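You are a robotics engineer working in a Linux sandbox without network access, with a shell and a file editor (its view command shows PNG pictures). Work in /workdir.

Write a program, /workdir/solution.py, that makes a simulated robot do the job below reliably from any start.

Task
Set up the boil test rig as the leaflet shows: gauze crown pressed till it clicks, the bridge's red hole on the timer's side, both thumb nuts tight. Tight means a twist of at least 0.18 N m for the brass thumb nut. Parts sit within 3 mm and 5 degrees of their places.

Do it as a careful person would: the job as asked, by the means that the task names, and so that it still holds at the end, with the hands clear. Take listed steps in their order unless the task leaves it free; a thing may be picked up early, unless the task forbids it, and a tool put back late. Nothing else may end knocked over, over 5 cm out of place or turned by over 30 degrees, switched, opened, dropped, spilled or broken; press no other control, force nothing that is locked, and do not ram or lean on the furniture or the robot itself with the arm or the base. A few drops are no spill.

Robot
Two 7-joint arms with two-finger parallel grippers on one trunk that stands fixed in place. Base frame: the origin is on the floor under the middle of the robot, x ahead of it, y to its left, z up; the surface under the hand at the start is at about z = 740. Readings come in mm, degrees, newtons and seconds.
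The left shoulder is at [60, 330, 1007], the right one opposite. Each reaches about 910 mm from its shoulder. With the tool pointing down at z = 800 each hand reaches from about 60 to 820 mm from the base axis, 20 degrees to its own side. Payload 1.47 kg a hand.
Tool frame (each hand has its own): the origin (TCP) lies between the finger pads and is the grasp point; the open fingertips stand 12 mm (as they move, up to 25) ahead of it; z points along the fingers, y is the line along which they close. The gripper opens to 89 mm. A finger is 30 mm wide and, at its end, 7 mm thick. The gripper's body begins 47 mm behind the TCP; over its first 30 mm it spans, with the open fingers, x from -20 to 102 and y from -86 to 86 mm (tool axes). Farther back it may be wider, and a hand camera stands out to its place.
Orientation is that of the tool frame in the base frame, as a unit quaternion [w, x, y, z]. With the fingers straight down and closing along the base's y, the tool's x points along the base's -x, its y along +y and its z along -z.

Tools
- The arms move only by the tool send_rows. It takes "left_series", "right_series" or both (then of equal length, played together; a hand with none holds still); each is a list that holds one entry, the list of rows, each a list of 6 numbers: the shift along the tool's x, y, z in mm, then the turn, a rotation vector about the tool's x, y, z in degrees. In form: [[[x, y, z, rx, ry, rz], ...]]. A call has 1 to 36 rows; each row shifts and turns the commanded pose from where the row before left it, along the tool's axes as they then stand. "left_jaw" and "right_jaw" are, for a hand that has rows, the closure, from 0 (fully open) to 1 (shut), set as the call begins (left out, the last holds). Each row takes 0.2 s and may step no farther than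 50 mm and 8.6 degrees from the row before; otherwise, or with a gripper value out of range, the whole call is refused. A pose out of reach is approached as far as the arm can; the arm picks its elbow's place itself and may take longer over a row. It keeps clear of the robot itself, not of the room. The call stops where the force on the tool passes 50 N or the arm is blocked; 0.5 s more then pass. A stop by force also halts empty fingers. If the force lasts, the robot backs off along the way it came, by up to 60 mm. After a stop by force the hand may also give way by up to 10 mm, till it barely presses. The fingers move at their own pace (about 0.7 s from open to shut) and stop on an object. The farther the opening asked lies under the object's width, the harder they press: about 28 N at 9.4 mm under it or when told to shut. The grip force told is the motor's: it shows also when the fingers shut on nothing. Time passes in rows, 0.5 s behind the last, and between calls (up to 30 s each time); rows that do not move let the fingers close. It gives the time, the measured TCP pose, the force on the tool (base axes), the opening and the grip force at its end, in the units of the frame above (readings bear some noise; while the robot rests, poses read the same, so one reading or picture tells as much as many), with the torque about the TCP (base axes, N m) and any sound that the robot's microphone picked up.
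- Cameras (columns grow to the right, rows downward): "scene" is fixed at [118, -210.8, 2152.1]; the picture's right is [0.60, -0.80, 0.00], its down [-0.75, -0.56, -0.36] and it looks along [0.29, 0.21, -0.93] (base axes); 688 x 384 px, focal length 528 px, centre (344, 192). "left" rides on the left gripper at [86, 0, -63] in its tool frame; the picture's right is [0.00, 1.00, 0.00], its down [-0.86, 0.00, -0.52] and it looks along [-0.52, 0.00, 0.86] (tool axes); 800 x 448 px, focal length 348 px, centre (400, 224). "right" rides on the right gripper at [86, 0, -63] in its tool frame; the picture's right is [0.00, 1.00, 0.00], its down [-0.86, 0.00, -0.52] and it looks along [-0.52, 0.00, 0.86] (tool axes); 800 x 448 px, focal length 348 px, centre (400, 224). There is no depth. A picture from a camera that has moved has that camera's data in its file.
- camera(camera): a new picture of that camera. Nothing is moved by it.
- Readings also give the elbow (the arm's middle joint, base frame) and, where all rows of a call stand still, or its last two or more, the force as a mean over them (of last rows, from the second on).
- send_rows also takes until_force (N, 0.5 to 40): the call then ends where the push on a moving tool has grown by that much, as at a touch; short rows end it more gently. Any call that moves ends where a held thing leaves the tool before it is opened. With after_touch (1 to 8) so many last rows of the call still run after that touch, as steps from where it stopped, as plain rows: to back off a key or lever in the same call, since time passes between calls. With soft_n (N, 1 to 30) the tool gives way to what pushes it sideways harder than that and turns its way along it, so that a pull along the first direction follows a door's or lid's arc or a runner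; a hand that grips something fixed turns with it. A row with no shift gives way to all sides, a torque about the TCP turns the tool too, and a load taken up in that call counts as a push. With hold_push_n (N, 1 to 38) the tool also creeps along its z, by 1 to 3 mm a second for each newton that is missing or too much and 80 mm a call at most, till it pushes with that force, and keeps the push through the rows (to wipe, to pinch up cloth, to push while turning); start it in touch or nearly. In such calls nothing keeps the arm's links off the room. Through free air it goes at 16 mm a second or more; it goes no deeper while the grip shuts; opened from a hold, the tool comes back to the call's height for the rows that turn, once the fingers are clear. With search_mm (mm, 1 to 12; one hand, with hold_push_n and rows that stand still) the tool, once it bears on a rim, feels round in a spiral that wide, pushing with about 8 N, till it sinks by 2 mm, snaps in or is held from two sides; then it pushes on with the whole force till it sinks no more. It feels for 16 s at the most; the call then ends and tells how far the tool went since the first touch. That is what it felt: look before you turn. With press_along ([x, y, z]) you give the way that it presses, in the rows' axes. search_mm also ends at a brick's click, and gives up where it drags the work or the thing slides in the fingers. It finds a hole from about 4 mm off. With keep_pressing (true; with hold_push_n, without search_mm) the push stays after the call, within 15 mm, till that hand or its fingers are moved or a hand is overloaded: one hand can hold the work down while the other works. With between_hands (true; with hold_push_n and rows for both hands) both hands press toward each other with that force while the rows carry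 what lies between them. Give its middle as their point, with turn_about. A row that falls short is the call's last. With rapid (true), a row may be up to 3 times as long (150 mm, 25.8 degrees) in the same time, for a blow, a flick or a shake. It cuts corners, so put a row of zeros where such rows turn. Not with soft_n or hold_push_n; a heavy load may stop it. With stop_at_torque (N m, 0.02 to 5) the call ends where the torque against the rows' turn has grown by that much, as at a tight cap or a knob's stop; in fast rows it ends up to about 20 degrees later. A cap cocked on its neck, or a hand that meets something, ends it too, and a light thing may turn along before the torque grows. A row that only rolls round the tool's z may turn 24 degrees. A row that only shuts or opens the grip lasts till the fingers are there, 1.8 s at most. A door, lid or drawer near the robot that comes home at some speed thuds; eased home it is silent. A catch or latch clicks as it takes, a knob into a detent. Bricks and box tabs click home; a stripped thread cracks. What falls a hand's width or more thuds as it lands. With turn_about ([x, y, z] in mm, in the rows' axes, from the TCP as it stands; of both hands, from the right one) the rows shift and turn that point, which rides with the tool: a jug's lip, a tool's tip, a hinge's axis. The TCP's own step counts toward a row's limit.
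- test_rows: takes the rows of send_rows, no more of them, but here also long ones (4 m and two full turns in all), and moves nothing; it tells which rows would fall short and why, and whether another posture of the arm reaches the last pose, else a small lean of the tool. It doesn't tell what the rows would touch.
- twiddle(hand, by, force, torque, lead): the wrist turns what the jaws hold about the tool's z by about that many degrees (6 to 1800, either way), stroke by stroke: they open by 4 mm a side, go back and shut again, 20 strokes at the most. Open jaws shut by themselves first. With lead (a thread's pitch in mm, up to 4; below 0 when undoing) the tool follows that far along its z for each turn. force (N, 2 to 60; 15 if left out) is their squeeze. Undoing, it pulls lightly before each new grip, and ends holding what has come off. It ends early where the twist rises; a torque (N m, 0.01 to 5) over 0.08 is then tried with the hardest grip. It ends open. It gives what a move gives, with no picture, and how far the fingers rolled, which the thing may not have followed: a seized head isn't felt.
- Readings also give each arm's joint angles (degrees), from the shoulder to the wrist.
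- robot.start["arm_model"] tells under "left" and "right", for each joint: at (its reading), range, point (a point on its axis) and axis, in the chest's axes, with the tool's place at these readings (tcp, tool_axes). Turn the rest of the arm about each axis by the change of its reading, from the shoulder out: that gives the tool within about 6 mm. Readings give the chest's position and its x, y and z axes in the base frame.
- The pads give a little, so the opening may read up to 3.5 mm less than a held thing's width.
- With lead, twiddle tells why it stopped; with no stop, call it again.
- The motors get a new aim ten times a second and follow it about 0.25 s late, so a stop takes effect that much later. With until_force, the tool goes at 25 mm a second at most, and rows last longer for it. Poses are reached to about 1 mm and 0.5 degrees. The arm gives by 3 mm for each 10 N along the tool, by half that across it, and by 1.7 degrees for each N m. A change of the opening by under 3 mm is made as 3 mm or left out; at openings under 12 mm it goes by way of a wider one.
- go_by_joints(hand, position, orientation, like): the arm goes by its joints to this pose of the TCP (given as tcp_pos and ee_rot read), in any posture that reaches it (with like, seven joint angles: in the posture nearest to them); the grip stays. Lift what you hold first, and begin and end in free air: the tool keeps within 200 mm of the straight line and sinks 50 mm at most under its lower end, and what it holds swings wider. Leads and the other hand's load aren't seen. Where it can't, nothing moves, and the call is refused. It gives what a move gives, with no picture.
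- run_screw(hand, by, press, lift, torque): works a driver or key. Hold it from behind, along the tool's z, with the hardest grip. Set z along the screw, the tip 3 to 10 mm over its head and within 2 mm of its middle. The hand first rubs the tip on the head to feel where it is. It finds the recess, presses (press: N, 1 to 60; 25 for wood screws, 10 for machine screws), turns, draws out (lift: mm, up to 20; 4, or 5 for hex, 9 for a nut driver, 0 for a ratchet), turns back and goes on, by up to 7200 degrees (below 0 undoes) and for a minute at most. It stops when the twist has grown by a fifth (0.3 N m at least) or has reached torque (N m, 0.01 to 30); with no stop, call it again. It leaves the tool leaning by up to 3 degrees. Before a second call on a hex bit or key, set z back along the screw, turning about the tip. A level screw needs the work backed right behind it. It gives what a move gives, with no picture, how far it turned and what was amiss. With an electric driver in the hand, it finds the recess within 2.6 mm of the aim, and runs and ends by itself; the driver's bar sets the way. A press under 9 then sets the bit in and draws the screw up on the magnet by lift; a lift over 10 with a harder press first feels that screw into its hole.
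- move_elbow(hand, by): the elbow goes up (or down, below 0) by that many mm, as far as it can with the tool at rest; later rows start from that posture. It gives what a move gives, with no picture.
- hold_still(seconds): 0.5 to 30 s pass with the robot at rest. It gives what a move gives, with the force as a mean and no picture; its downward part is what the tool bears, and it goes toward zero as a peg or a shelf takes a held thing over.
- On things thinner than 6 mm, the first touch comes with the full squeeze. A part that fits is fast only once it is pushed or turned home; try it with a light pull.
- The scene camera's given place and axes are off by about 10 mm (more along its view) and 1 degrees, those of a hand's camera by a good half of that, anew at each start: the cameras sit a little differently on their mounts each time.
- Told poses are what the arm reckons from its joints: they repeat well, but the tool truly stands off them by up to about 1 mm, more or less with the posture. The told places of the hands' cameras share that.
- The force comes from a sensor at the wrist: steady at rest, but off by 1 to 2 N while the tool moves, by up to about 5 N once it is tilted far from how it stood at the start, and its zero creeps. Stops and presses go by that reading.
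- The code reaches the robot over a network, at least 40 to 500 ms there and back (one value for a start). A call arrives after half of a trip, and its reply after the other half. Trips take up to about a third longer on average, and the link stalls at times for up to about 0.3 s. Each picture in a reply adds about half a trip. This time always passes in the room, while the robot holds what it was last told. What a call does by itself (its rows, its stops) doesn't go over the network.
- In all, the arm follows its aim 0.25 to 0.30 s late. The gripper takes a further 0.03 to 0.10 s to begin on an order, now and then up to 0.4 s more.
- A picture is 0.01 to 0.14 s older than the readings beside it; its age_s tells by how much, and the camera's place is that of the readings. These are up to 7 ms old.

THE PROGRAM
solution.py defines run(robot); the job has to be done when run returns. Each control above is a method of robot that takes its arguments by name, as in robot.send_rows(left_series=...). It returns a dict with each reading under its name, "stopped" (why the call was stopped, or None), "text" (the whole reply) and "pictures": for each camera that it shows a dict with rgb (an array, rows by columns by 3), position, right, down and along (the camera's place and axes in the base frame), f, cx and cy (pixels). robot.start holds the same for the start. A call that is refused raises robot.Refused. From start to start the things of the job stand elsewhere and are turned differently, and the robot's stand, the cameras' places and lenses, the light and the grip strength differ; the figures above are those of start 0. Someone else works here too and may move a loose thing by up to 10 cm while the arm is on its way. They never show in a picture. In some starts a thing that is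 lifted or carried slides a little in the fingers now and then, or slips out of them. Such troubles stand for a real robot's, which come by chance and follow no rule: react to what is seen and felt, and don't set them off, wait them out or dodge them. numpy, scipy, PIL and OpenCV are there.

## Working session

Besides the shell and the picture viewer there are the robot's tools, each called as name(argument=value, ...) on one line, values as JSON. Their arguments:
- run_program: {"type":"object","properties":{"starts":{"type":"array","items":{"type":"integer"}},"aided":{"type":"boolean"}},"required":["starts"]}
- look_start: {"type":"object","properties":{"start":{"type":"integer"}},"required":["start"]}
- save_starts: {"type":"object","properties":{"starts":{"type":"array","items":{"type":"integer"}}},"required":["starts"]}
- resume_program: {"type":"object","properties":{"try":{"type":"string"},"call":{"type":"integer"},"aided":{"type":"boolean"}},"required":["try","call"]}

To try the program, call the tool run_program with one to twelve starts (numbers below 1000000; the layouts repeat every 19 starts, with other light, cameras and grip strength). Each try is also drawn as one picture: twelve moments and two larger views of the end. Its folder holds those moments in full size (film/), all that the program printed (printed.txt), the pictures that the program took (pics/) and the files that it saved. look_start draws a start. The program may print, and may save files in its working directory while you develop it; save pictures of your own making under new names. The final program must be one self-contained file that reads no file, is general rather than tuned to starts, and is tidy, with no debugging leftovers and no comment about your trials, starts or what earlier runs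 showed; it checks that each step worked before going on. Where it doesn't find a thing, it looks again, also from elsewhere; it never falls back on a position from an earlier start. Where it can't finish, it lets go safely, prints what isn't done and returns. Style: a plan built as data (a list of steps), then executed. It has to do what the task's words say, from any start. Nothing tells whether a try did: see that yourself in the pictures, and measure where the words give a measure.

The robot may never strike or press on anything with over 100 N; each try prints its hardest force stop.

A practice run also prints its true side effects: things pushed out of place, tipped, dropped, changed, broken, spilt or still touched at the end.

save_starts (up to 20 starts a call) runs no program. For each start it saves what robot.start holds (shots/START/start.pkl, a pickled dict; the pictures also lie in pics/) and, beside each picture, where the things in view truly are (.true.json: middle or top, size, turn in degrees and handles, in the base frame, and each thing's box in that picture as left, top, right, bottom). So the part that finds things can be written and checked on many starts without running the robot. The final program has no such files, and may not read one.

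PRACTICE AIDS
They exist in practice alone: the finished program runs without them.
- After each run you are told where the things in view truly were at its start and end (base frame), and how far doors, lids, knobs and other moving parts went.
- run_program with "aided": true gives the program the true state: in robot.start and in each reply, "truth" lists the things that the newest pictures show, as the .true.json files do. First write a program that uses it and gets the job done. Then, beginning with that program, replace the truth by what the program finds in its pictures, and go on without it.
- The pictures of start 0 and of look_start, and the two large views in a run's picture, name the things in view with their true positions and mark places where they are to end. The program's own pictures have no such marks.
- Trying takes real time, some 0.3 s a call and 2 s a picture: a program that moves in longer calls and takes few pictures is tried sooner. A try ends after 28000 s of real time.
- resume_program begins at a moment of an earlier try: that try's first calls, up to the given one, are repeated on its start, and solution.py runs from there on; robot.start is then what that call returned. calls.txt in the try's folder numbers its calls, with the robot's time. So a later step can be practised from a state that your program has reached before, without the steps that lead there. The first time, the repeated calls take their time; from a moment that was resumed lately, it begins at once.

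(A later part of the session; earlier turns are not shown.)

View /tmp/sc1.png

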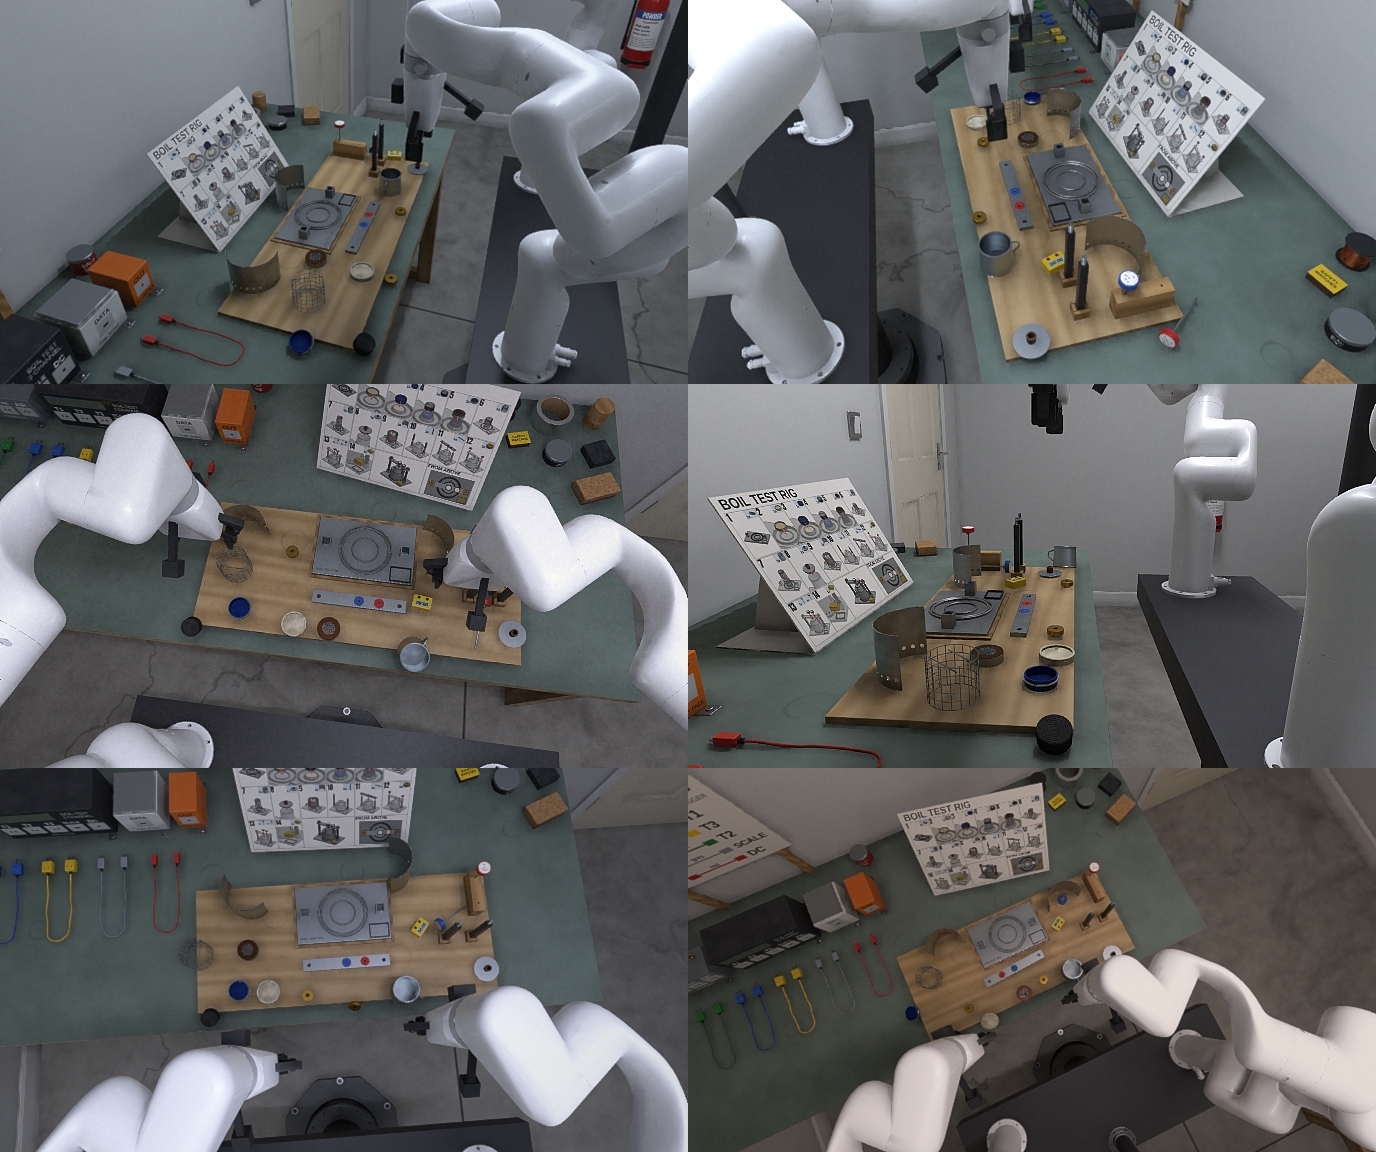

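View /tmp/sc2.png

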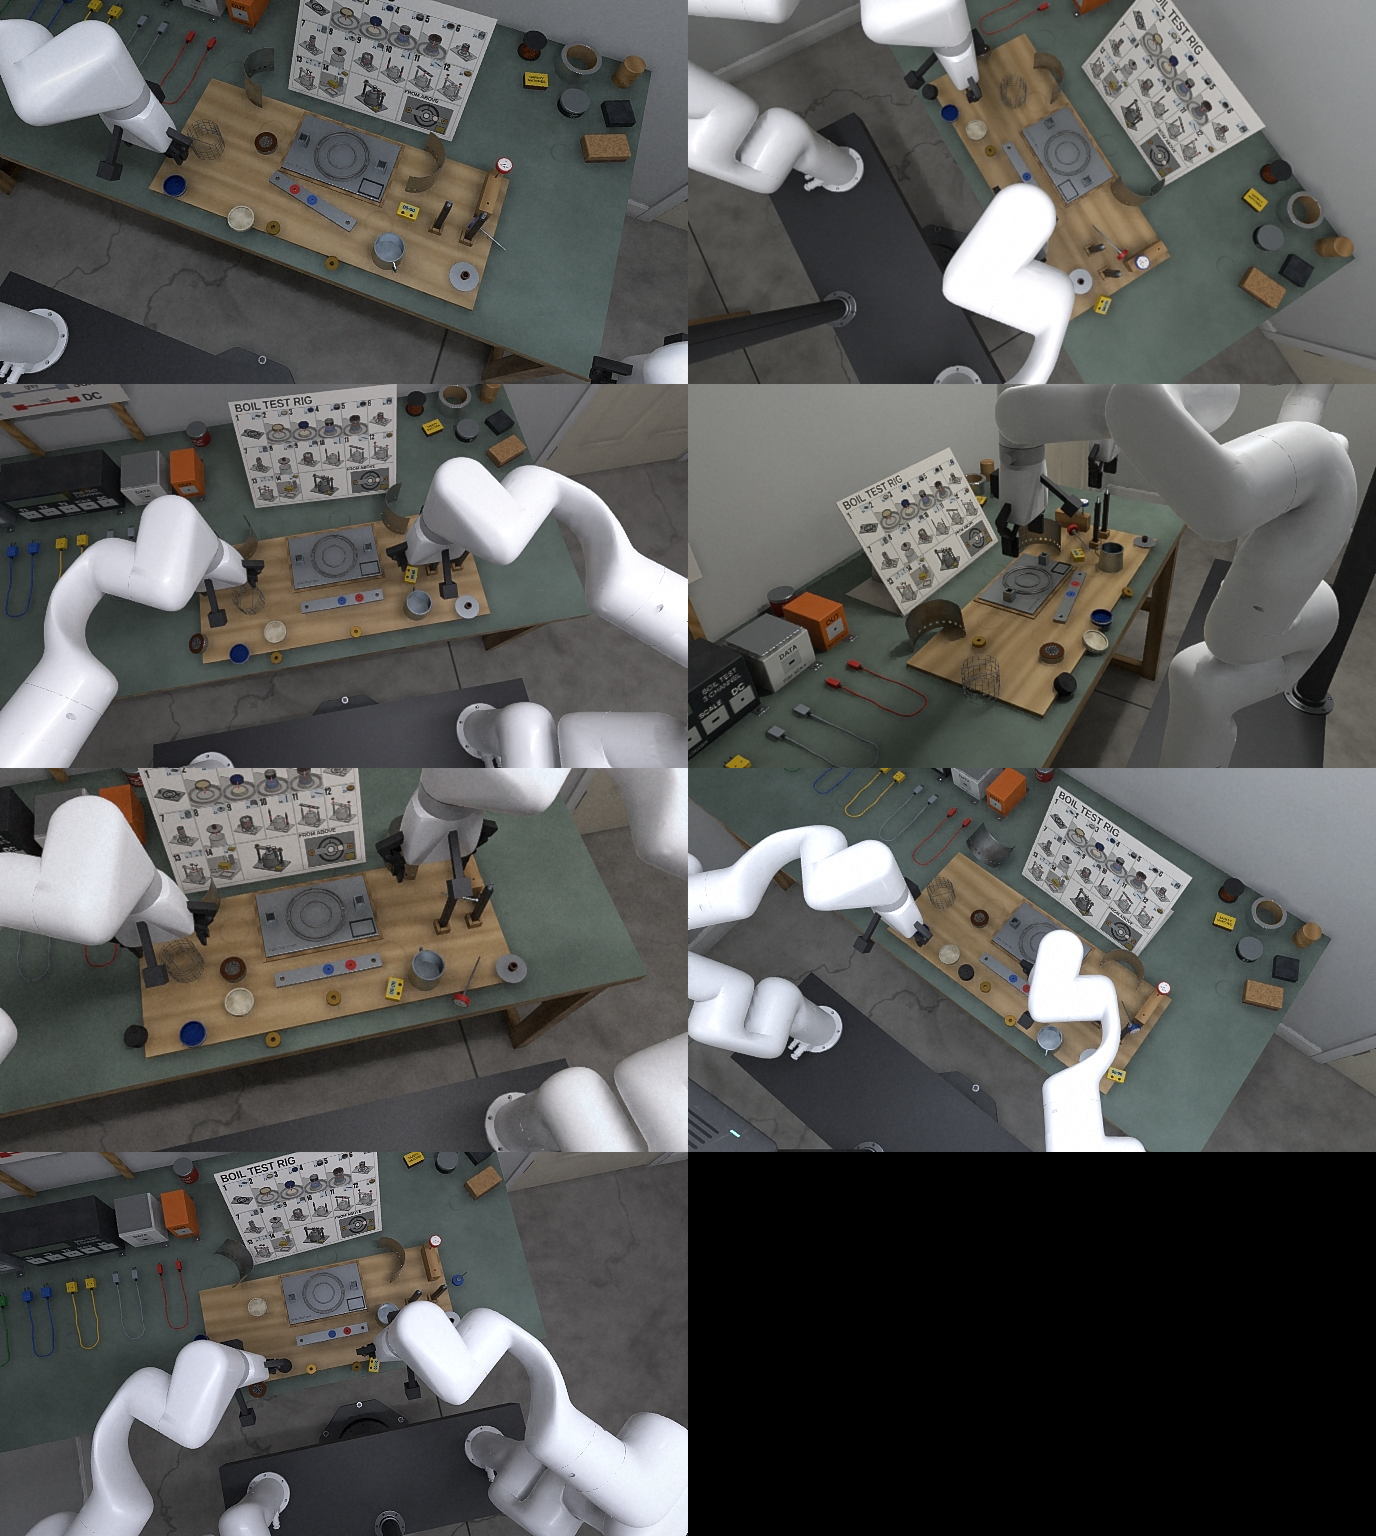

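```bash
mkdir -p /workdir/dev; cd /workdir; cat > solution.py <<'E'
import numpy as np, cv2, pickle
from scipy.spatial.transform import Rotation as Rot
def R_of(q): return Rot.from_quat([q[1],q[2],q[3],q[0]]).as_matrix()
def q_of(R):
    q=Rot.from_matrix(R).as_quat(); return [float(q[3]),float(q[0]),float(q[1]),float(q[2])]
DOWN=np.diag([-1.,1,-1])
def run(robot):
    last=robot.start
    def move(h,p,R):
        nonlocal last
        p0=np.array(last[h+'_tcp_pos']);R0=R_of(last[h+'_ee_rot'])
        rv=Rot.from_matrix(R0.T@R).as_rotvec()
        n=int(max(np.linalg.norm(p-p0)/40,np.degrees(np.linalg.norm(rv))/8))+1
        rows=[];Rc=R0
        for i in range(n):
            rows.append(list(Rc.T@(p-p0)/n)+list(np.degrees(rv)/n));Rc=Rc@Rot.from_rotvec(rv/n).as_matrix()
        last=robot.send_rows(**{h+'_series':[[[float(v) for v in r] for r in rows]]})
        print(last['text'],list(last.get('pictures',{})))
    def pic(h,name):
        r=robot.camera(camera=h)
        print(r['text'],list(r.keys()))
        cv2.imwrite(name+'.png',r['pictures'][h]['rgb'][:,:,::-1])
    move('left',np.array([400,400,1080.]),DOWN)
    Rt=Rot.from_euler('y',-12,degrees=True).as_matrix()@DOWN
    move('right',np.array([700,-20,1050.]),Rt);pic('right','a')
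    move('right',np.array([760,-20,1000.]),Rt);pic('right','b')
    move('right',np.array([600,50,900.]),DOWN);pic('right','c')
    move('right',np.array([600,50,850.]),DOWN);pic('right','d')
    move('right',np.array([500,-250,1000.]),DOWN);pic('right','e')
E
```

```text
(no output)
```

run_program(starts=[0], aided=true)

```text
start 0: the program ran to its end; ended at 14 s after 11 calls; force stops 0; side effects: none; picture: runs/002_start0/film.png
truly, at the start (base frame, mm): cream heat pad middle [424.0, 417.0, 755.0], turned -118.0 degrees; blue burner cup middle [419.0, 334.0, 756.0], turned -12.0 degrees; black felt wick middle [503.0, 410.0, 763.0], turned -173.0 degrees; tall mesh pot stand middle [616.0, 389.0, 784.0], turned 75.0 degrees; tapered test pot middle [478.0, -173.0, 781.0], turned -105.0 degrees; vented test pot lid middle [448.0, -296.0, 764.0], turned 43.0 degrees; half windscreen middle [776.0, 301.0, 791.0], turned 49.0 degrees; half windscreen middle [690.0, -162.0, 794.0], turned 70.0 degrees; square post middle [580.0, -205.0, 831.0], turned -90.0 degrees; square post middle [580.0, -275.0, 831.0], turned -90.0 degrees; thermometer bridge middle [535.0, 50.0, 757.0], turned -90.0 degrees; blue dial thermometer middle [612.0, -316.0, 769.0], turned 179.0 degrees; red dial thermometer middle [721.0, -290.0, 810.0], turned -90.0 degrees; yellow timer middle [480.0, -57.0, 761.0], turned -47.0 degrees; gauze crown middle [606.0, 293.0, 760.0], turned -123.0 degrees; brass thumb nut middle [480.0, 130.0, 759.0], turned 135.0 degrees
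truly, at the end (base frame, mm): cream heat pad middle [424.0, 417.0, 755.0], turned -118.0 degrees; blue burner cup middle [419.0, 334.0, 756.0], turned -12.0 degrees; black felt wick middle [503.0, 410.0, 763.0], turned -173.0 degrees; tall mesh pot stand middle [616.0, 389.0, 784.0], turned 75.0 degrees; tapered test pot middle [478.0, -173.0, 781.0], turned -105.0 degrees; vented test pot lid middle [448.0, -296.0, 764.0], turned 43.0 degrees; half windscreen middle [776.0, 301.0, 791.0], turned 49.0 degrees; half windscreen middle [690.0, -162.0, 794.0], turned 70.0 degrees; square post middle [580.0, -205.0, 831.0], turned -90.0 degrees; square post middle [580.0, -275.0, 831.0], turned -90.0 degrees; thermometer bridge middle [535.0, 50.0, 757.0], turned -90.0 degrees; blue dial thermometer middle [612.0, -316.0, 769.0], turned 179.0 degrees; red dial thermometer middle [721.0, -290.0, 810.0], turned -90.0 degrees; yellow timer middle [480.0, -57.0, 761.0], turned -47.0 degrees; gauze crown middle [606.0, 293.0, 760.0], turned -123.0 degrees; brass thumb nut middle [480.0, 130.0, 759.0], turned 135.0 degrees
aken', 'truth', 'pictures']
time: 9.2
left_tcp_pos: [399.5, 399.8, 1079.9]
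left_ee_rot: [0.001, 0.0, 1.0, 0.0]
left_contact_force: [0.0, 0.1, -0.2]
left_ft_torque: [-0.02, 0.0, 0.0]
left_grip_width: 88.8
left_grasp_force: 0.0
left_joint angles: [74.5, -58.5, -49.0, 119.0, -41.5, 103.6, -148.3]
left_elbow: [36.0, 563.8, 1190.1]
right_tcp_pos: [600.0, 49.5, 899.2]
right_ee_rot: [0.0, 0.001, 1.0, -0.003]
right_contact_force: [0.2, 0.4, -0.1]
right_ft_torque: [-0.05, 0.03, 0.0]
right_grip_width: 88.8
right_grasp_force: 0.0
right_joint angles: [35.2, 42.3, 0.1, 67.4, -0.3, 70.5, -144.6]
right_elbow: [252.9, -194.0, 1188.0]
right joints allow a turn about the tool's z of: [340.0, -30.0]
chest position: [-0.0, -0.0, 1006.8]
chest axes: [[1.0, 0.0, 0.0], [0.0, 1.0, 0.0], [0.0, 0.0, 1.0]] []
taken ['stopped', 'text', 'taken', 'truth', 'pictures']
time: 10.6
left_tcp_pos: [399.5, 399.8, 1079.9]
left_ee_rot: [0.001, 0.0, 1.0, 0.0]
left_contact_force: [0.0, 0.3, -0.3]
left_ft_torque: [-0.05, 0.0, 0.0]
left_grip_width: 88.8
left_grasp_force: 0.1
left_joint angles: [74.5, -58.5, -49.0, 119.0, -41.5, 103.6, -148.3]
left_elbow: [36.0, 563.8, 1190.1]
right_tcp_pos: [599.6, 49.7, 849.7]
right_ee_rot: [-0.002, 0.001, 1.0, 0.001]
right_contact_force: [0.0, 0.5, 0.1]
right_ft_torque: [-0.08, 0.0, 0.0]
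right_grip_width: 88.8
right_grasp_force: 0.0
right_joint angles: [36.2, 44.5, -1.8, 71.8, 1.6, 63.7, -145.7]
right_elbow: [257.0, -188.1, 1179.0]
right joints allow a turn about the tool's z of: [340.0, -40.0]
chest position: [-0.0, -0.0, 1006.8]
chest axes: [[1.0, 0.0, 0.0], [0.0, 1.0, 0.0], [0.0, 0.0, 1.0]] []
taken ['stopped', 'text', 'taken', 'truth', 'pictures']
time: 14.2
left_tcp_pos: [399.4, 399.9, 1079.9]
left_ee_rot: [0.001, 0.0, 1.0, 0.0]
left_contact_force: [0.0, 0.2, 0.0]
left_ft_torque: [-0.03, -0.01, 0.0]
left_grip_width: 88.8
left_grasp_force: 0.0
left_joint angles: [74.5, -58.5, -49.0, 119.0, -41.5, 103.6, -148.3]
left_elbow: [36.0, 563.8, 1190.1]
right_tcp_pos: [500.5, -249.4, 998.7]
right_ee_rot: [0.002, -0.003, 1.0, 0.003]
right_contact_force: [0.3, 0.3, -0.1]
right_ft_torque: [-0.04, 0.04, 0.0]
right_grip_width: 88.8
right_grasp_force: 0.1
right_joint angles: [18.8, -5.5, -8.3, 117.8, -0.6, 67.4, -169.4]
right_elbow: [84.9, -329.9, 1304.0]
right joints allow a turn about the tool's z of: [340.0, 0.0]
chest position: [-0.0, -0.0, 1006.8]
chest axes: [[1.0, 0.0, 0.0], [0.0, 1.0, 0.0], [0.0, 0.0, 1.0]] []
taken ['stopped', 'text', 'taken', 'truth', 'pictures']
```

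```bash
cd /workdir; ls -R runs | head -70; cat runs/002_start0/calls.txt; cat runs/002_start0/pics/*true.json | head -c 1500
```

```text
runs:
002_start0

runs/002_start0:
a.png
b.png
c.png
calls.txt
d.png
e.png
film
film.png
pics
printed.txt
solution.py

runs/002_start0/film:
00_0s.png
01_0s.png
02_5s.png
03_5s.png
04_5s.png
05_5s.png
06_11s.png
07_11s.png
08_11s.png
09_11s.png
10_14s.png
11_14s.png

runs/002_start0/pics:
000_left.json
000_left.png
000_right.json
000_right.png
000_scene.json
000_scene.png
003_right.json
003_right.png
006_right.json
006_right.png
008_right.json
008_right.png
011_right.json
011_right.png
013_right.json
013_right.png
1 1.5 s send_rows
2 5.0 s send_rows
3 5.1 s camera
4 6.3 s send_rows
5 6.4 s camera
6 9.2 s send_rows
7 9.3 s camera
8 10.6 s send_rows
9 10.7 s camera
10 14.2 s send_rows
11 14.3 s camera
cat: 'runs/002_start0/pics/*true.json': No such file or directory
```

View /workdir/runs/002_start0/film.png

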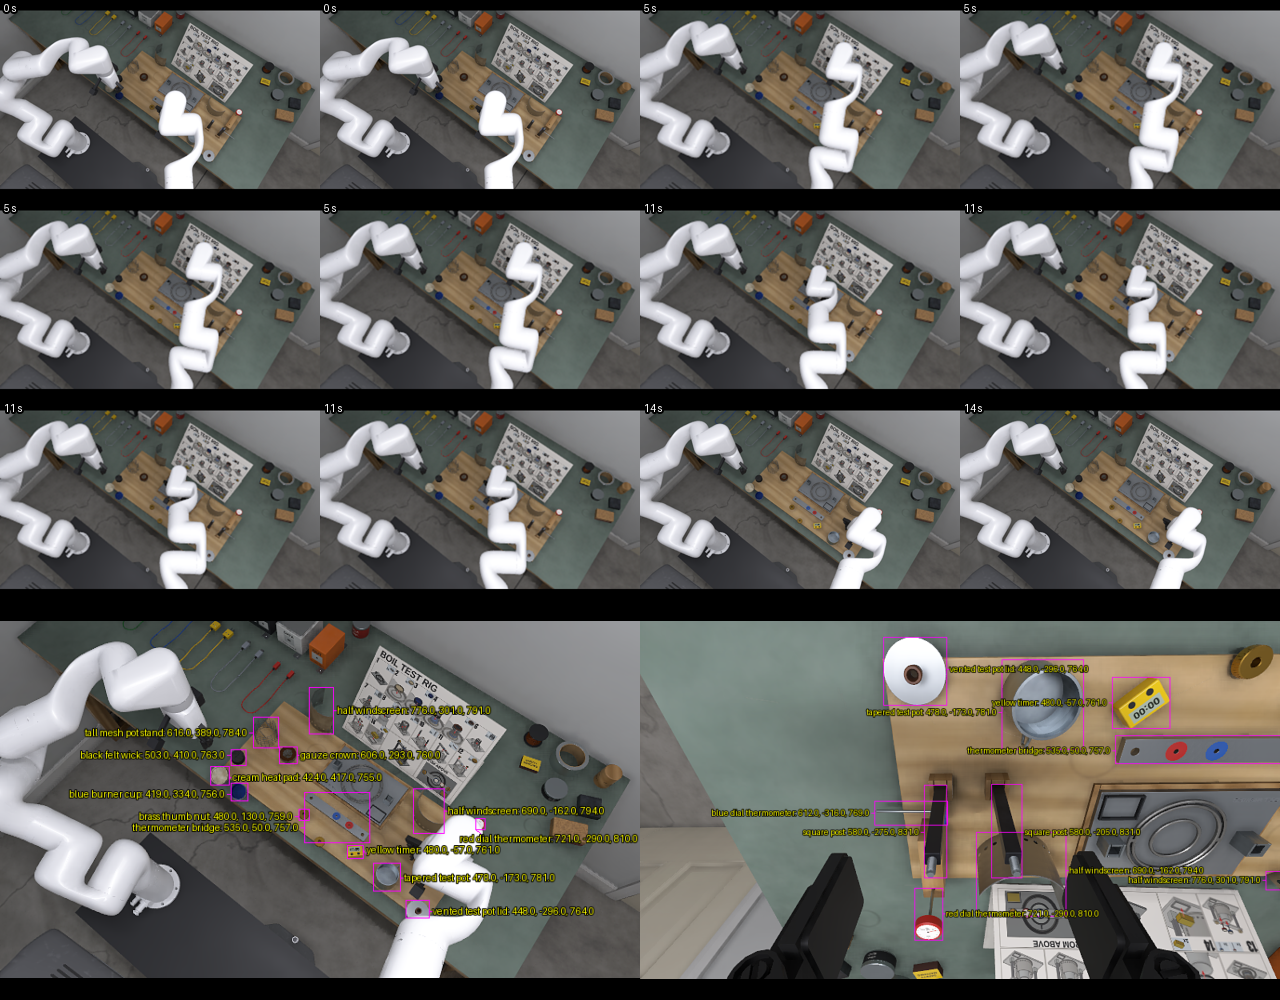

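```bash
cd /workdir/runs/002_start0; python3 -c "
import cv2,numpy as np
f=lambda n:cv2.resize(cv2.imread(n+'.png')[::-1,::-1],None,fx=2,fy=2,interpolation=cv2.INTER_CUBIC)
cv2.imwrite('/tmp/a.png',np.vstack([f('a'),f('b')]))
cv2.imwrite('/tmp/b.png',np.vstack([f('c'),f('d')]))
"
```

```text
(no output)
```

View /tmp/a.png

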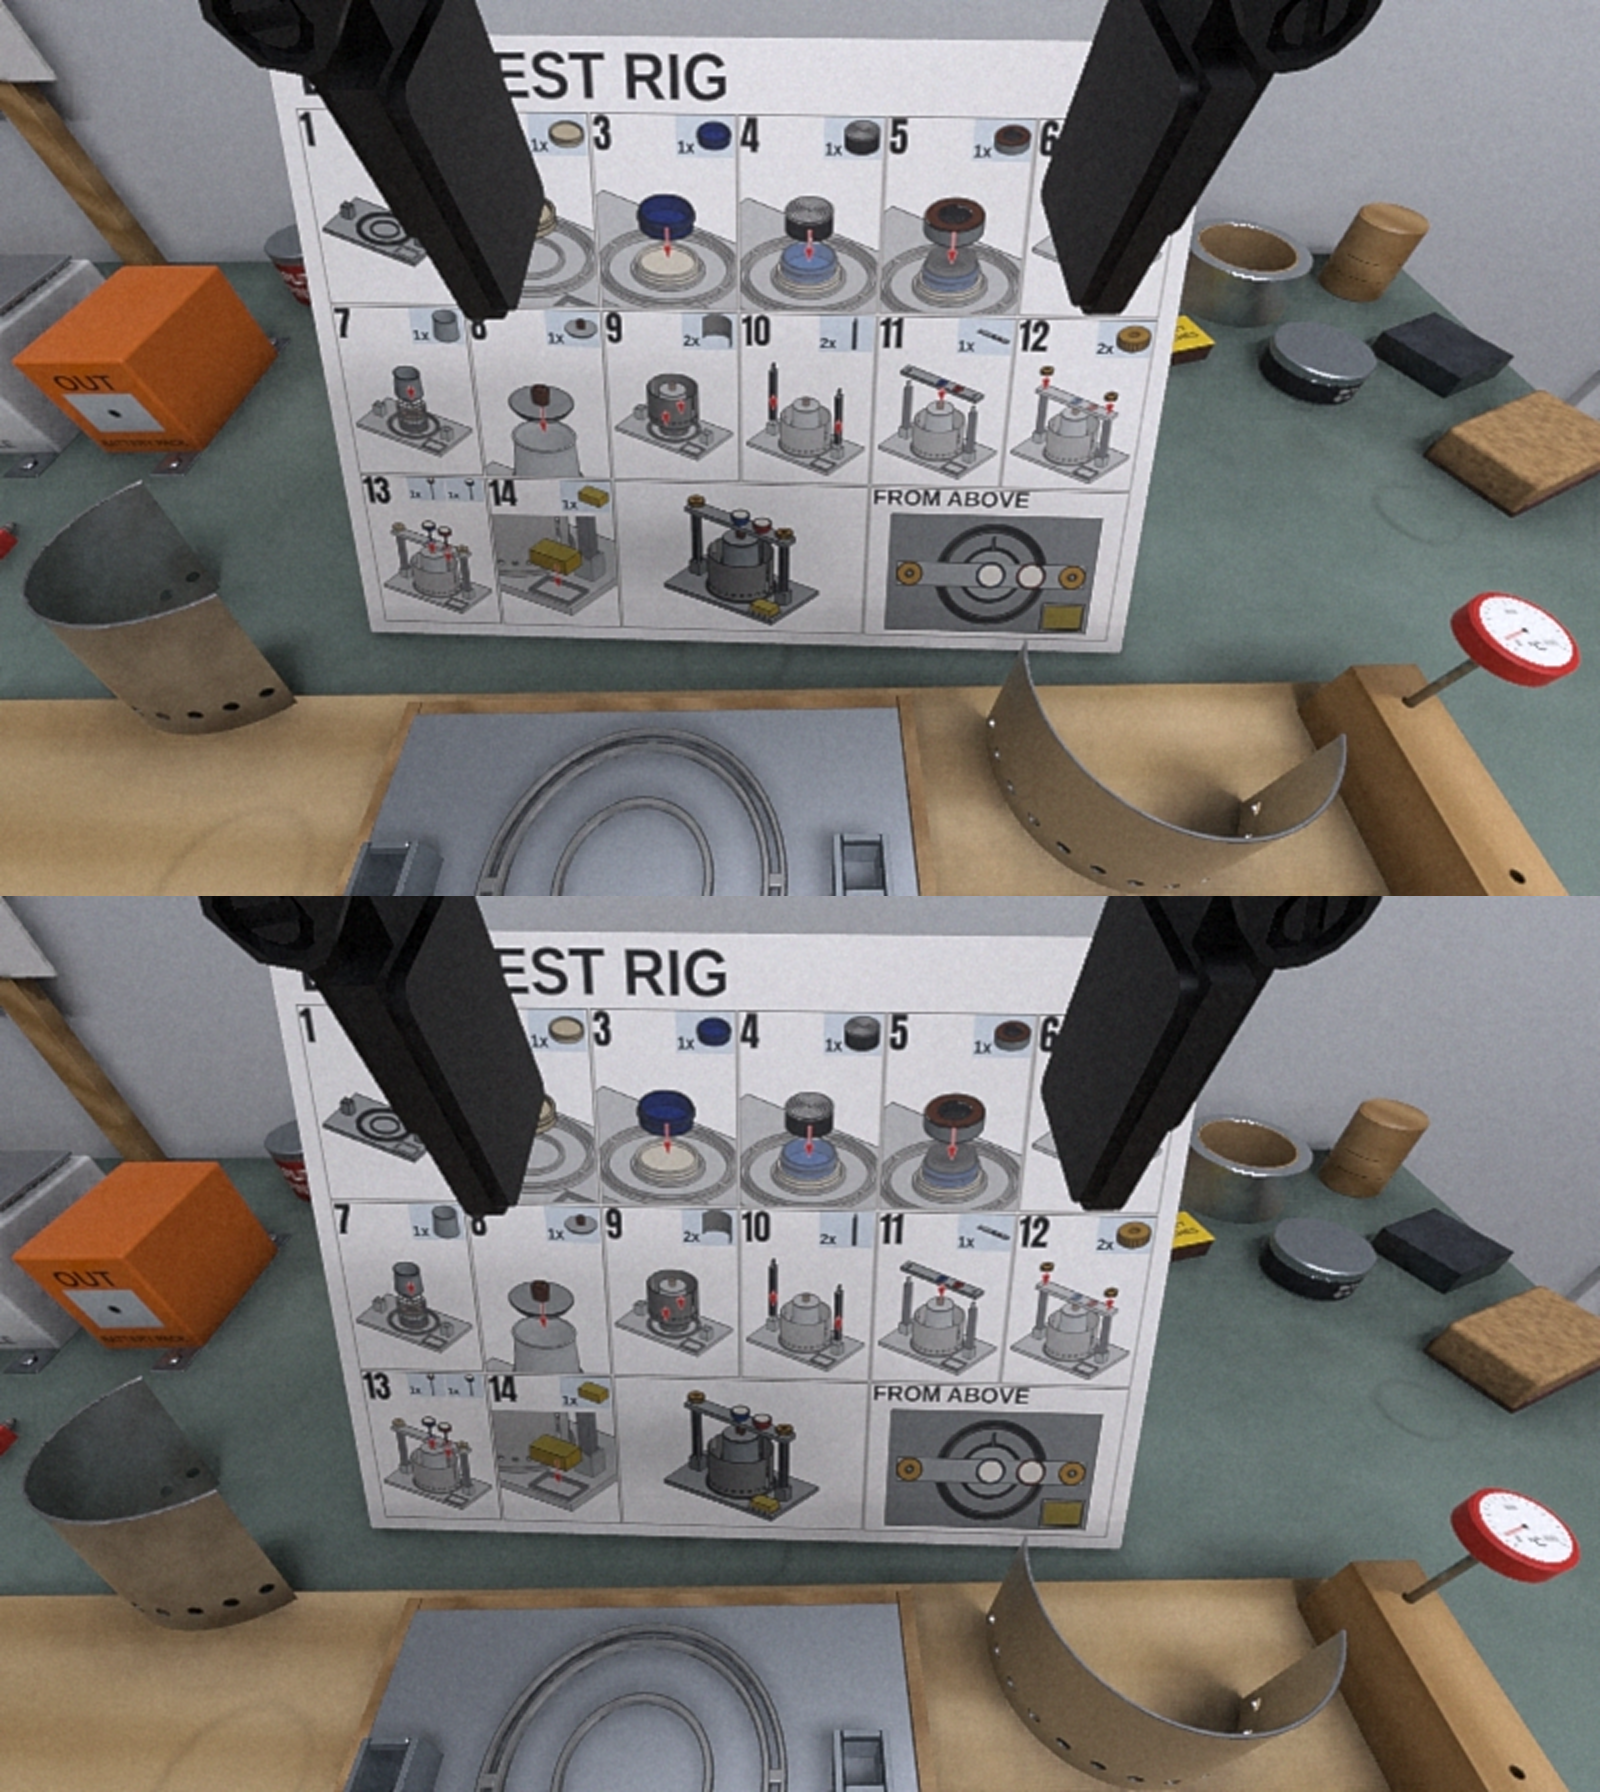

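View /tmp/b.png

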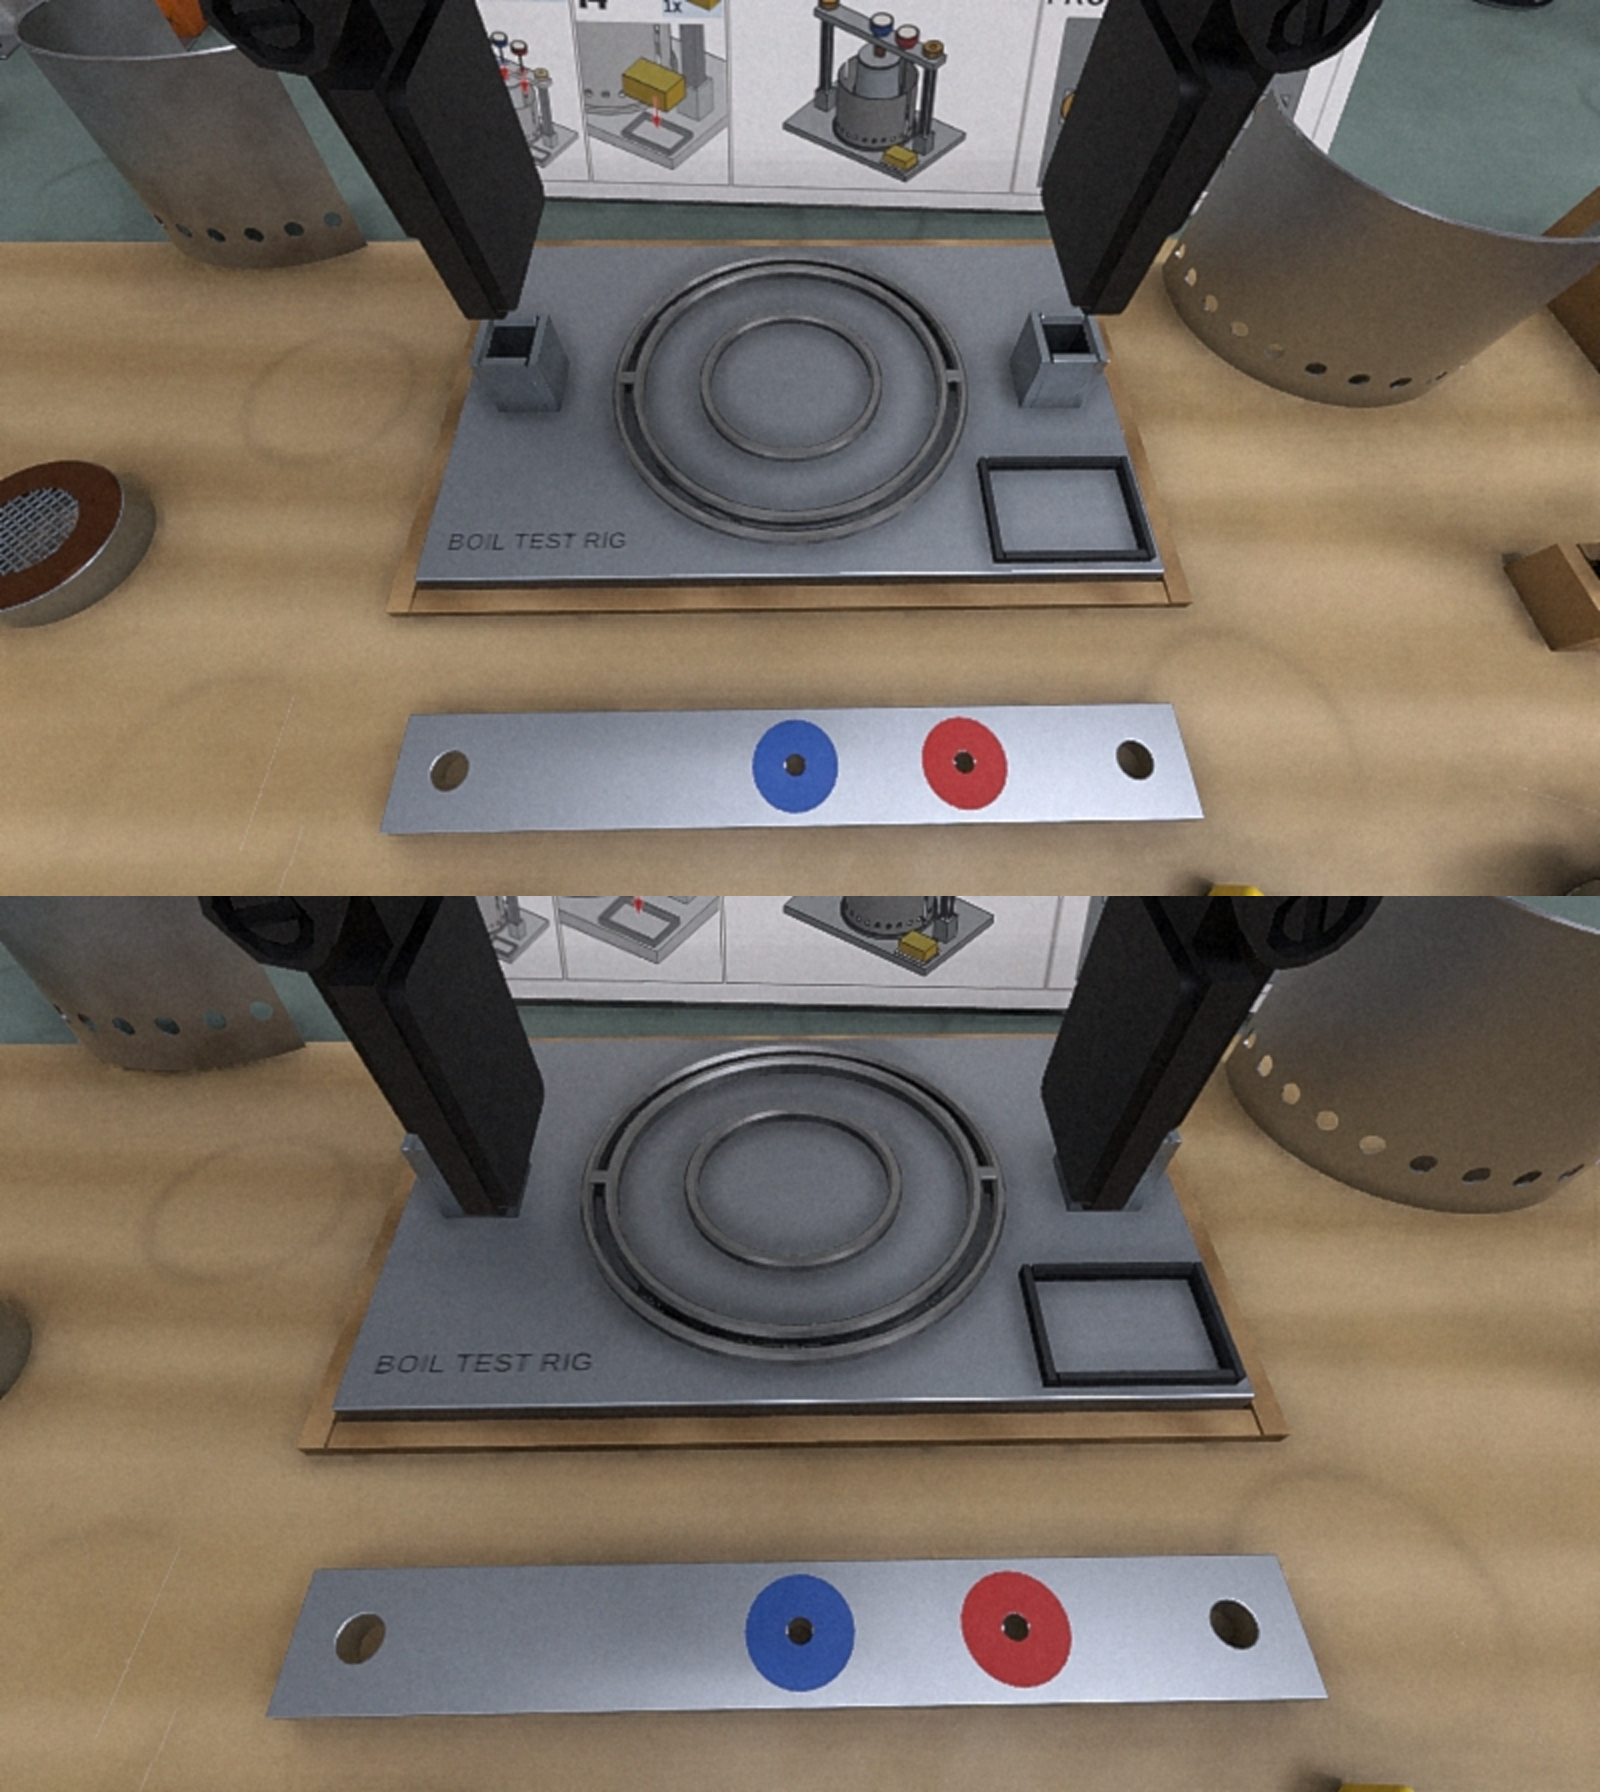

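```bash
cd /workdir; sed -n 18,60p runs/002_start0/printed.txt | grep -v -E "^left_|^chest" ; cat > dev/xlib.py <<'E'
import numpy as np, cv2, pickle, time, os, json
from scipy.spatial.transform import Rotation as Rot
def R_of(q): return Rot.from_quat([q[1],q[2],q[3],q[0]]).as_matrix()
def q_of(R):
    q=Rot.from_matrix(R).as_quat(); return [float(q[3]),float(q[0]),float(q[1]),float(q[2])]
DOWN=np.diag([-1.,1,-1])
def ori(yaw=0,pitch=0,roll=0):
    # yaw about base z; pitch>0: fingers point away from the camera side; pitch<0: camera looks more straight down
    return Rot.from_euler('z',yaw,degrees=True).as_matrix()@Rot.from_euler('y',-pitch,degrees=True).as_matrix()@Rot.from_euler('x',roll,degrees=True).as_matrix()@DOWN
class X:
    def __init__(s,robot):
        s.r=robot; s.last=robot.start; s.log=[]
    def pose(s,h): return np.array(s.last[h+'_tcp_pos']),R_of(s.last[h+'_ee_rot'])
    def say(s,h,tag=''):
        l=s.last
        print(tag,l['time'],h,l[h+'_tcp_pos'],l[h+'_ee_rot'],'F',l[h+'_contact_force'],'T',l[h+'_ft_torque'],'w',l[h+'_grip_width'],l[h+'_grasp_force'],'J',l[h+'_joint angles'],l['stopped'],[x for x in l['text'].split('\n') if not x.startswith(('left','right','chest','time'))])
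    def move(s,h,p,R=None,step=40,jaw=None,hold=0,**kw):
        p=np.array(p,float);p0,R0=s.pose(h)
        if R is None:R=R0
        rv=Rot.from_matrix(R0.T@R).as_rotvec()
        n=int(max(np.linalg.norm(p-p0)/step,np.degrees(np.linalg.norm(rv))/8))+1
        rows=[];Rc=R0
        for i in range(n):
            rows.append(list(Rc.T@(p-p0)/n)+list(np.degrees(rv)/n));Rc=Rc@Rot.from_rotvec(rv/n).as_matrix()
        rows+=[[0]*6]*hold
        if jaw is not None: kw[h+'_jaw']=jaw
        for i in range(0,len(rows),36):
            s.last=s.r.send_rows(**{h+'_series':[[[float(v) for v in r] for r in rows[i:i+36]]]},**kw)
            if s.last['stopped']:break
        s.say(h,'mv %s err %s %s'%(np.round(p,1),np.round(s.pose(h)[0]-p,1),np.round(np.degrees(Rot.from_matrix(s.pose(h)[1]@R.T).as_rotvec()),1)))
    def jaw(s,h,v,n=1,**kw):
        s.last=s.r.send_rows(**{h+'_series':[[[0]*6]*n],h+'_jaw':v},**kw);s.say(h,'jaw %.2f'%v)
    def pic(s,h,name=''):
        r=s.r.camera(camera=h)
        s.log.append(dict(name=name,hand=h,pic=r['pictures'][h],truth=r.get('truth'),state={k:v for k,v in s.last.items() if k not in('pictures','truth')}))
        return r['pictures'][h]
    def view(s,h,target,dist,yaw=0,pitch=0,name='',roll=0):
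        R=ori(yaw,pitch,roll)
        p=np.array(target,float)-R@(np.array([86,0,-63])+dist*np.array([-.518,0,.855]))
        s.move(h,p,R);s.pic(h,name)
    def save(s):
        pickle.dump(s.log,open('log.pkl','wb'))
E
cat > dev/t.py <<'E'
def run(robot):
    x=X(robot);t0=time.time()
    print(os.getcwd(),os.path.exists('/workdir/dev'),os.cpu_count())
    a=np.random.rand(1000,1000);t=time.time();a@a;print('mm',time.time()-t)
    L,Rr='left','right'
    x.move(L,[400,400,1050],DOWN)
    x.move(L,[400,400,1050],DOWN)
    x.move(L,[400,400,1050],DOWN)
    x.move(L,[400,400,1050],DOWN,hold=3)
    x.move(L,[400,401,1050],DOWN)
    x.move(L,[400,401,1050],DOWN)
    C=[665,50,760]
    for yaw,pitch,d in [(0,0,300),(0,0,200),(-45,0,260),(-90,0,260),(-135,0,260),(-180,0,260),(-180,20,260),(-90,-20,260),(-20,-25,260),(-20,20,300)]:
        x.view(Rr,C,d,yaw,pitch,'plate')
    x.move(Rr,[500,-100,1000],DOWN)
    for nm,c in [('pot',[478,-173,790]),('lid',[448,-296,765]),('timer',[480,-57,765])]:
        for yaw,pitch,d in [(0,0,190),(-70,-25,190)]:
            x.view(Rr,c,d,yaw,pitch,nm)
        x.move(Rr,x.pose(Rr)[0]+[0,0,60],DOWN)
    x.move(Rr,[500,-250,1000],DOWN)
    x.view(Rr,[580,-240,890],200,0,25,'posts')
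    x.view(Rr,[580,-240,900],200,-60,0,'posts')
    x.view(Rr,[650,-300,800],300,-90,-20,'therm')
    x.view(Rr,[700,-290,820],220,-30,10,'therm')
    x.move(Rr,[400,-400,1050],DOWN)
    for yaw,pitch,d in [(0,0,300),(0,0,200),(45,0,260),(90,0,260),(135,0,260),(180,0,260),(90,-20,260),(20,-25,260),(20,20,300)]:
        x.view(L,C,d,yaw,pitch,'plate')
    x.move(L,[500,200,1000],DOWN)
    for nm,c in [('nut',[480,130,760]),('cup',[419,334,760]),('pad',[424,417,760]),('wick',[503,410,765]),('crown',[606,293,762]),('stand',[616,389,800])]:
        for yaw,pitch,d in [(0,15,165),(70,-25,190)]:
            x.view(L,c,d,yaw,pitch,nm)
        x.move(L,x.pose(L)[0]+[0,0,60],DOWN)
    x.save();print('real',time.time()-t0)
E
cat dev/xlib.py dev/t.py > solution.py
```

```text
left joints allow a turn about the tool's z of: [60.0, -360.0]
time: 5.0
right_tcp_pos: [699.5, -20.0, 1050.1]
right_ee_rot: [0.105, 0.0, 0.994, 0.001]
right_contact_force: [-0.1, 0.3, 0.1]
right_ft_torque: [-0.05, 0.0, -0.01]
right_grip_width: 88.8
right_grasp_force: 0.0
right_joint angles: [28.5, 53.9, -2.9, 25.3, -3.0, 90.0, -153.3]
right_elbow: [297.0, -205.0, 1137.0]
right joints allow a turn about the tool's z of: [0.0, -20.0]
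taken ['stopped', 'text', 'taken', 'truth', 'pictures']
time: 6.3
right_tcp_pos: [699.4, -20.0, 1050.2]
right_ee_rot: [0.105, 0.0, 0.994, 0.001]
right_contact_force: [-0.1, 0.4, 0.2]
right_ft_torque: [-0.05, -0.01, -0.01]
right_grip_width: 88.8
right_grasp_force: 0.1
right_joint angles: [28.5, 53.9, -2.9, 25.3, -3.0, 90.0, -153.3]
right_elbow: [297.0, -205.0, 1137.0]
right hand out of reach, approached as far as the arm can: row 1 (row 1: the arm is stretched; short by 40.0 mm and 0.0 degrees)
right joints allow a turn about the tool's z of: [330.0, -20.0]
```

run_program(starts=[0], aided=true)

```text
start 0: the program ran to its end; ended at 131 s after 101 calls; force stops 0; side effects: none; picture: runs/003_start0/film.png
truly, at the start (base frame, mm): cream heat pad middle [424.0, 417.0, 755.0], turned -118.0 degrees; blue burner cup middle [419.0, 334.0, 756.0], turned -12.0 degrees; black felt wick middle [503.0, 410.0, 763.0], turned -173.0 degrees; tall mesh pot stand middle [616.0, 389.0, 784.0], turned 75.0 degrees; tapered test pot middle [478.0, -173.0, 781.0], turned -105.0 degrees; vented test pot lid middle [448.0, -296.0, 764.0], turned 43.0 degrees; half windscreen middle [776.0, 301.0, 791.0], turned 49.0 degrees; half windscreen middle [690.0, -162.0, 794.0], turned 70.0 degrees; square post middle [580.0, -205.0, 831.0], turned -90.0 degrees; square post middle [580.0, -275.0, 831.0], turned -90.0 degrees; thermometer bridge middle [535.0, 50.0, 757.0], turned -90.0 degrees; blue dial thermometer middle [612.0, -316.0, 769.0], turned 179.0 degrees; red dial thermometer middle [721.0, -290.0, 810.0], turned -90.0 degrees; yellow timer middle [480.0, -57.0, 761.0], turned -47.0 degrees; gauze crown middle [606.0, 293.0, 760.0], turned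 -123.0 degrees; brass thumb nut middle [480.0, 130.0, 759.0], turned 135.0 degrees
truly, at the end (base frame, mm): cream heat pad middle [424.0, 417.0, 755.0], turned -118.0 degrees; blue burner cup middle [419.0, 334.0, 756.0], turned -12.0 degrees; black felt wick middle [503.0, 410.0, 763.0], turned -173.0 degrees; tall mesh pot stand middle [616.0, 389.0, 784.0], turned 75.0 degrees; tapered test pot middle [478.0, -173.0, 781.0], turned -105.0 degrees; vented test pot lid middle [448.0, -296.0, 764.0], turned 43.0 degrees; half windscreen middle [776.0, 301.0, 791.0], turned 49.0 degrees; half windscreen middle [690.0, -162.0, 794.0], turned 70.0 degrees; square post middle [580.0, -205.0, 831.0], turned -90.0 degrees; square post middle [580.0, -275.0, 831.0], turned -90.0 degrees; thermometer bridge middle [535.0, 50.0, 757.0], turned -90.0 degrees; blue dial thermometer middle [612.0, -316.0, 769.0], turned 179.0 degrees; red dial thermometer middle [721.0, -290.0, 810.0], turned -90.0 degrees; yellow timer middle [480.0, -57.0, 761.0], turned -47.0 degrees; gauze crown middle [606.0, 293.0, 760.0], turned -123.0 degrees; brass thumb nut middle [480.0, 130.0, 759.0], turned 135.0 degrees
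 [434.2, 445.5, 855.7] [-0.178, -0.559, 0.801, -0.121] F [0.6, 0.0, 0.1] T [0.0, 0.06, -0.06] w 88.8 0.1 J [79.7, -88.1, -80.4, 121.3, -58.3, 96.2, -85.6] None []
mv [434.2 445.5 915.7] err [-0.2  0.3 -0.2] [ 0.  -0.3 -0.1] 108.9 left [434.0, 445.8, 915.5] [0.003, 0.001, 1.0, 0.0] F [0.1, -0.3, 0.0] T [0.05, 0.02, 0.0] w 88.8 0.0 J [82.7, -87.4, -65.6, 130.9, -71.7, 106.1, -143.3] None []
mv [483.3 410.  840.6] err [0.3 0.  0.5] [0.2 0.2 0.1] 110.2 left [483.6, 410.0, 841.1] [0.129, -0.001, 0.992, 0.002] F [1.1, -0.1, -0.2] T [0.01, 0.16, 0.0] w 88.8 0.0 J [81.2, -95.5, -78.4, 141.1, -94.5, 90.6, -138.7] None []
mv [513.5 438.9 860.4] err [-0.1 -0.4 -0.6] [-0.1 -0.4  0.1] 113.2 left [513.4, 438.5, 859.8] [-0.175, -0.56, 0.8, -0.127] F [0.5, 0.1, -0.1] T [-0.01, 0.06, -0.04] w 88.8 0.0 J [95.3, -91.5, -78.5, 105.7, -63.0, 99.7, -84.3] None []
mv [513.4 438.5 919.8] err [-0.4  0.5  0.1] [0.1 0.1 0. ] 116.1 left [513.0, 439.0, 919.9] [-0.001, 0.0, 1.0, 0.001] F [0.0, 0.0, -0.4] T [0.0, 0.01, 0.0] w 88.8 0.0 J [98.0, -86.3, -68.3, 115.4, -76.8, 108.0, -143.8] None []
mv [586.3 293.  837.6] err [-0.3 -0.7  0.1] [-0.2  0.5  0.1] 117.8 left [586.0, 292.3, 837.7] [0.126, -0.001, 0.992, -0.002] F [1.9, -0.1, 0.0] T [0.02, 0.26, 0.02] w 88.8 0.0 J [112.3, -91.9, -80.4, 121.6, -98.2, 90.3, -126.8] None []
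mv [616.5 321.9 857.4] err [0.9 0.1 1. ] [ 0.  -0.3 -0.2] 120.8 left [617.4, 322.0, 858.4] [-0.175, -0.558, 0.801, -0.125] F [0.4, 0.1, 0.2] T [-0.01, 0.04, -0.03] w 88.8 0.1 J [121.9, -94.4, -75.6, 87.9, -70.2, 99.1, -76.6] None []
mv [617.4 322.  918.4] err [-0.6 -0.1 -0.5] [ 0.  -0.1  0.2] 123.8 left [616.8, 321.9, 917.9] [0.001, -0.002, 1.0, 0.0] F [0.1, -0.1, -0.4] T [0.01, 0.01, 0.01] w 88.8 0.1 J [125.6, -83.6, -72.5, 94.8, -81.9, 106.6, -137.3] None []
mv [596.3 389.  875.6] err [-0.4 -0.3 -0.2] [ 0.   0.1 -0.3] 125.1 left [595.9, 388.7, 875.4] [0.13, 0.003, 0.992, 0.0] F [1.1, 0.5, 0.3] T [-0.07, 0.18, -0.02] w 88.8 0.0 J [104.3, -94.0, -74.2, 117.9, -96.0, 94.5, -139.9] None []
mv [626.5 417.9 895.4] err [ 0.7  0.4 -0.1] [-0.1  0.   0.1] 128.2 left [627.2, 418.3, 895.3] [-0.178, -0.561, 0.799, -0.125] F [0.2, 0.4, -0.3] T [-0.07, 0.03, -0.01] w 88.8 0.1 J [121.4, -90.8, -71.2, 74.4, -69.7, 108.3, -86.8] None []
mv [627.2 418.3 955.3] err [ 0.   0.  -0.2] [0.2 0.  0. ] 131.2 left [627.2, 418.3, 955.1] [0.0, 0.0, 1.0, 0.002] F [-0.1, 0.0, 0.2] T [-0.01, -0.01, 0.0] w 88.8 0.0 J [121.4, -81.9, -68.7, 86.2, -83.0, 111.7, -149.6] None []
real 91.67585468292236
```

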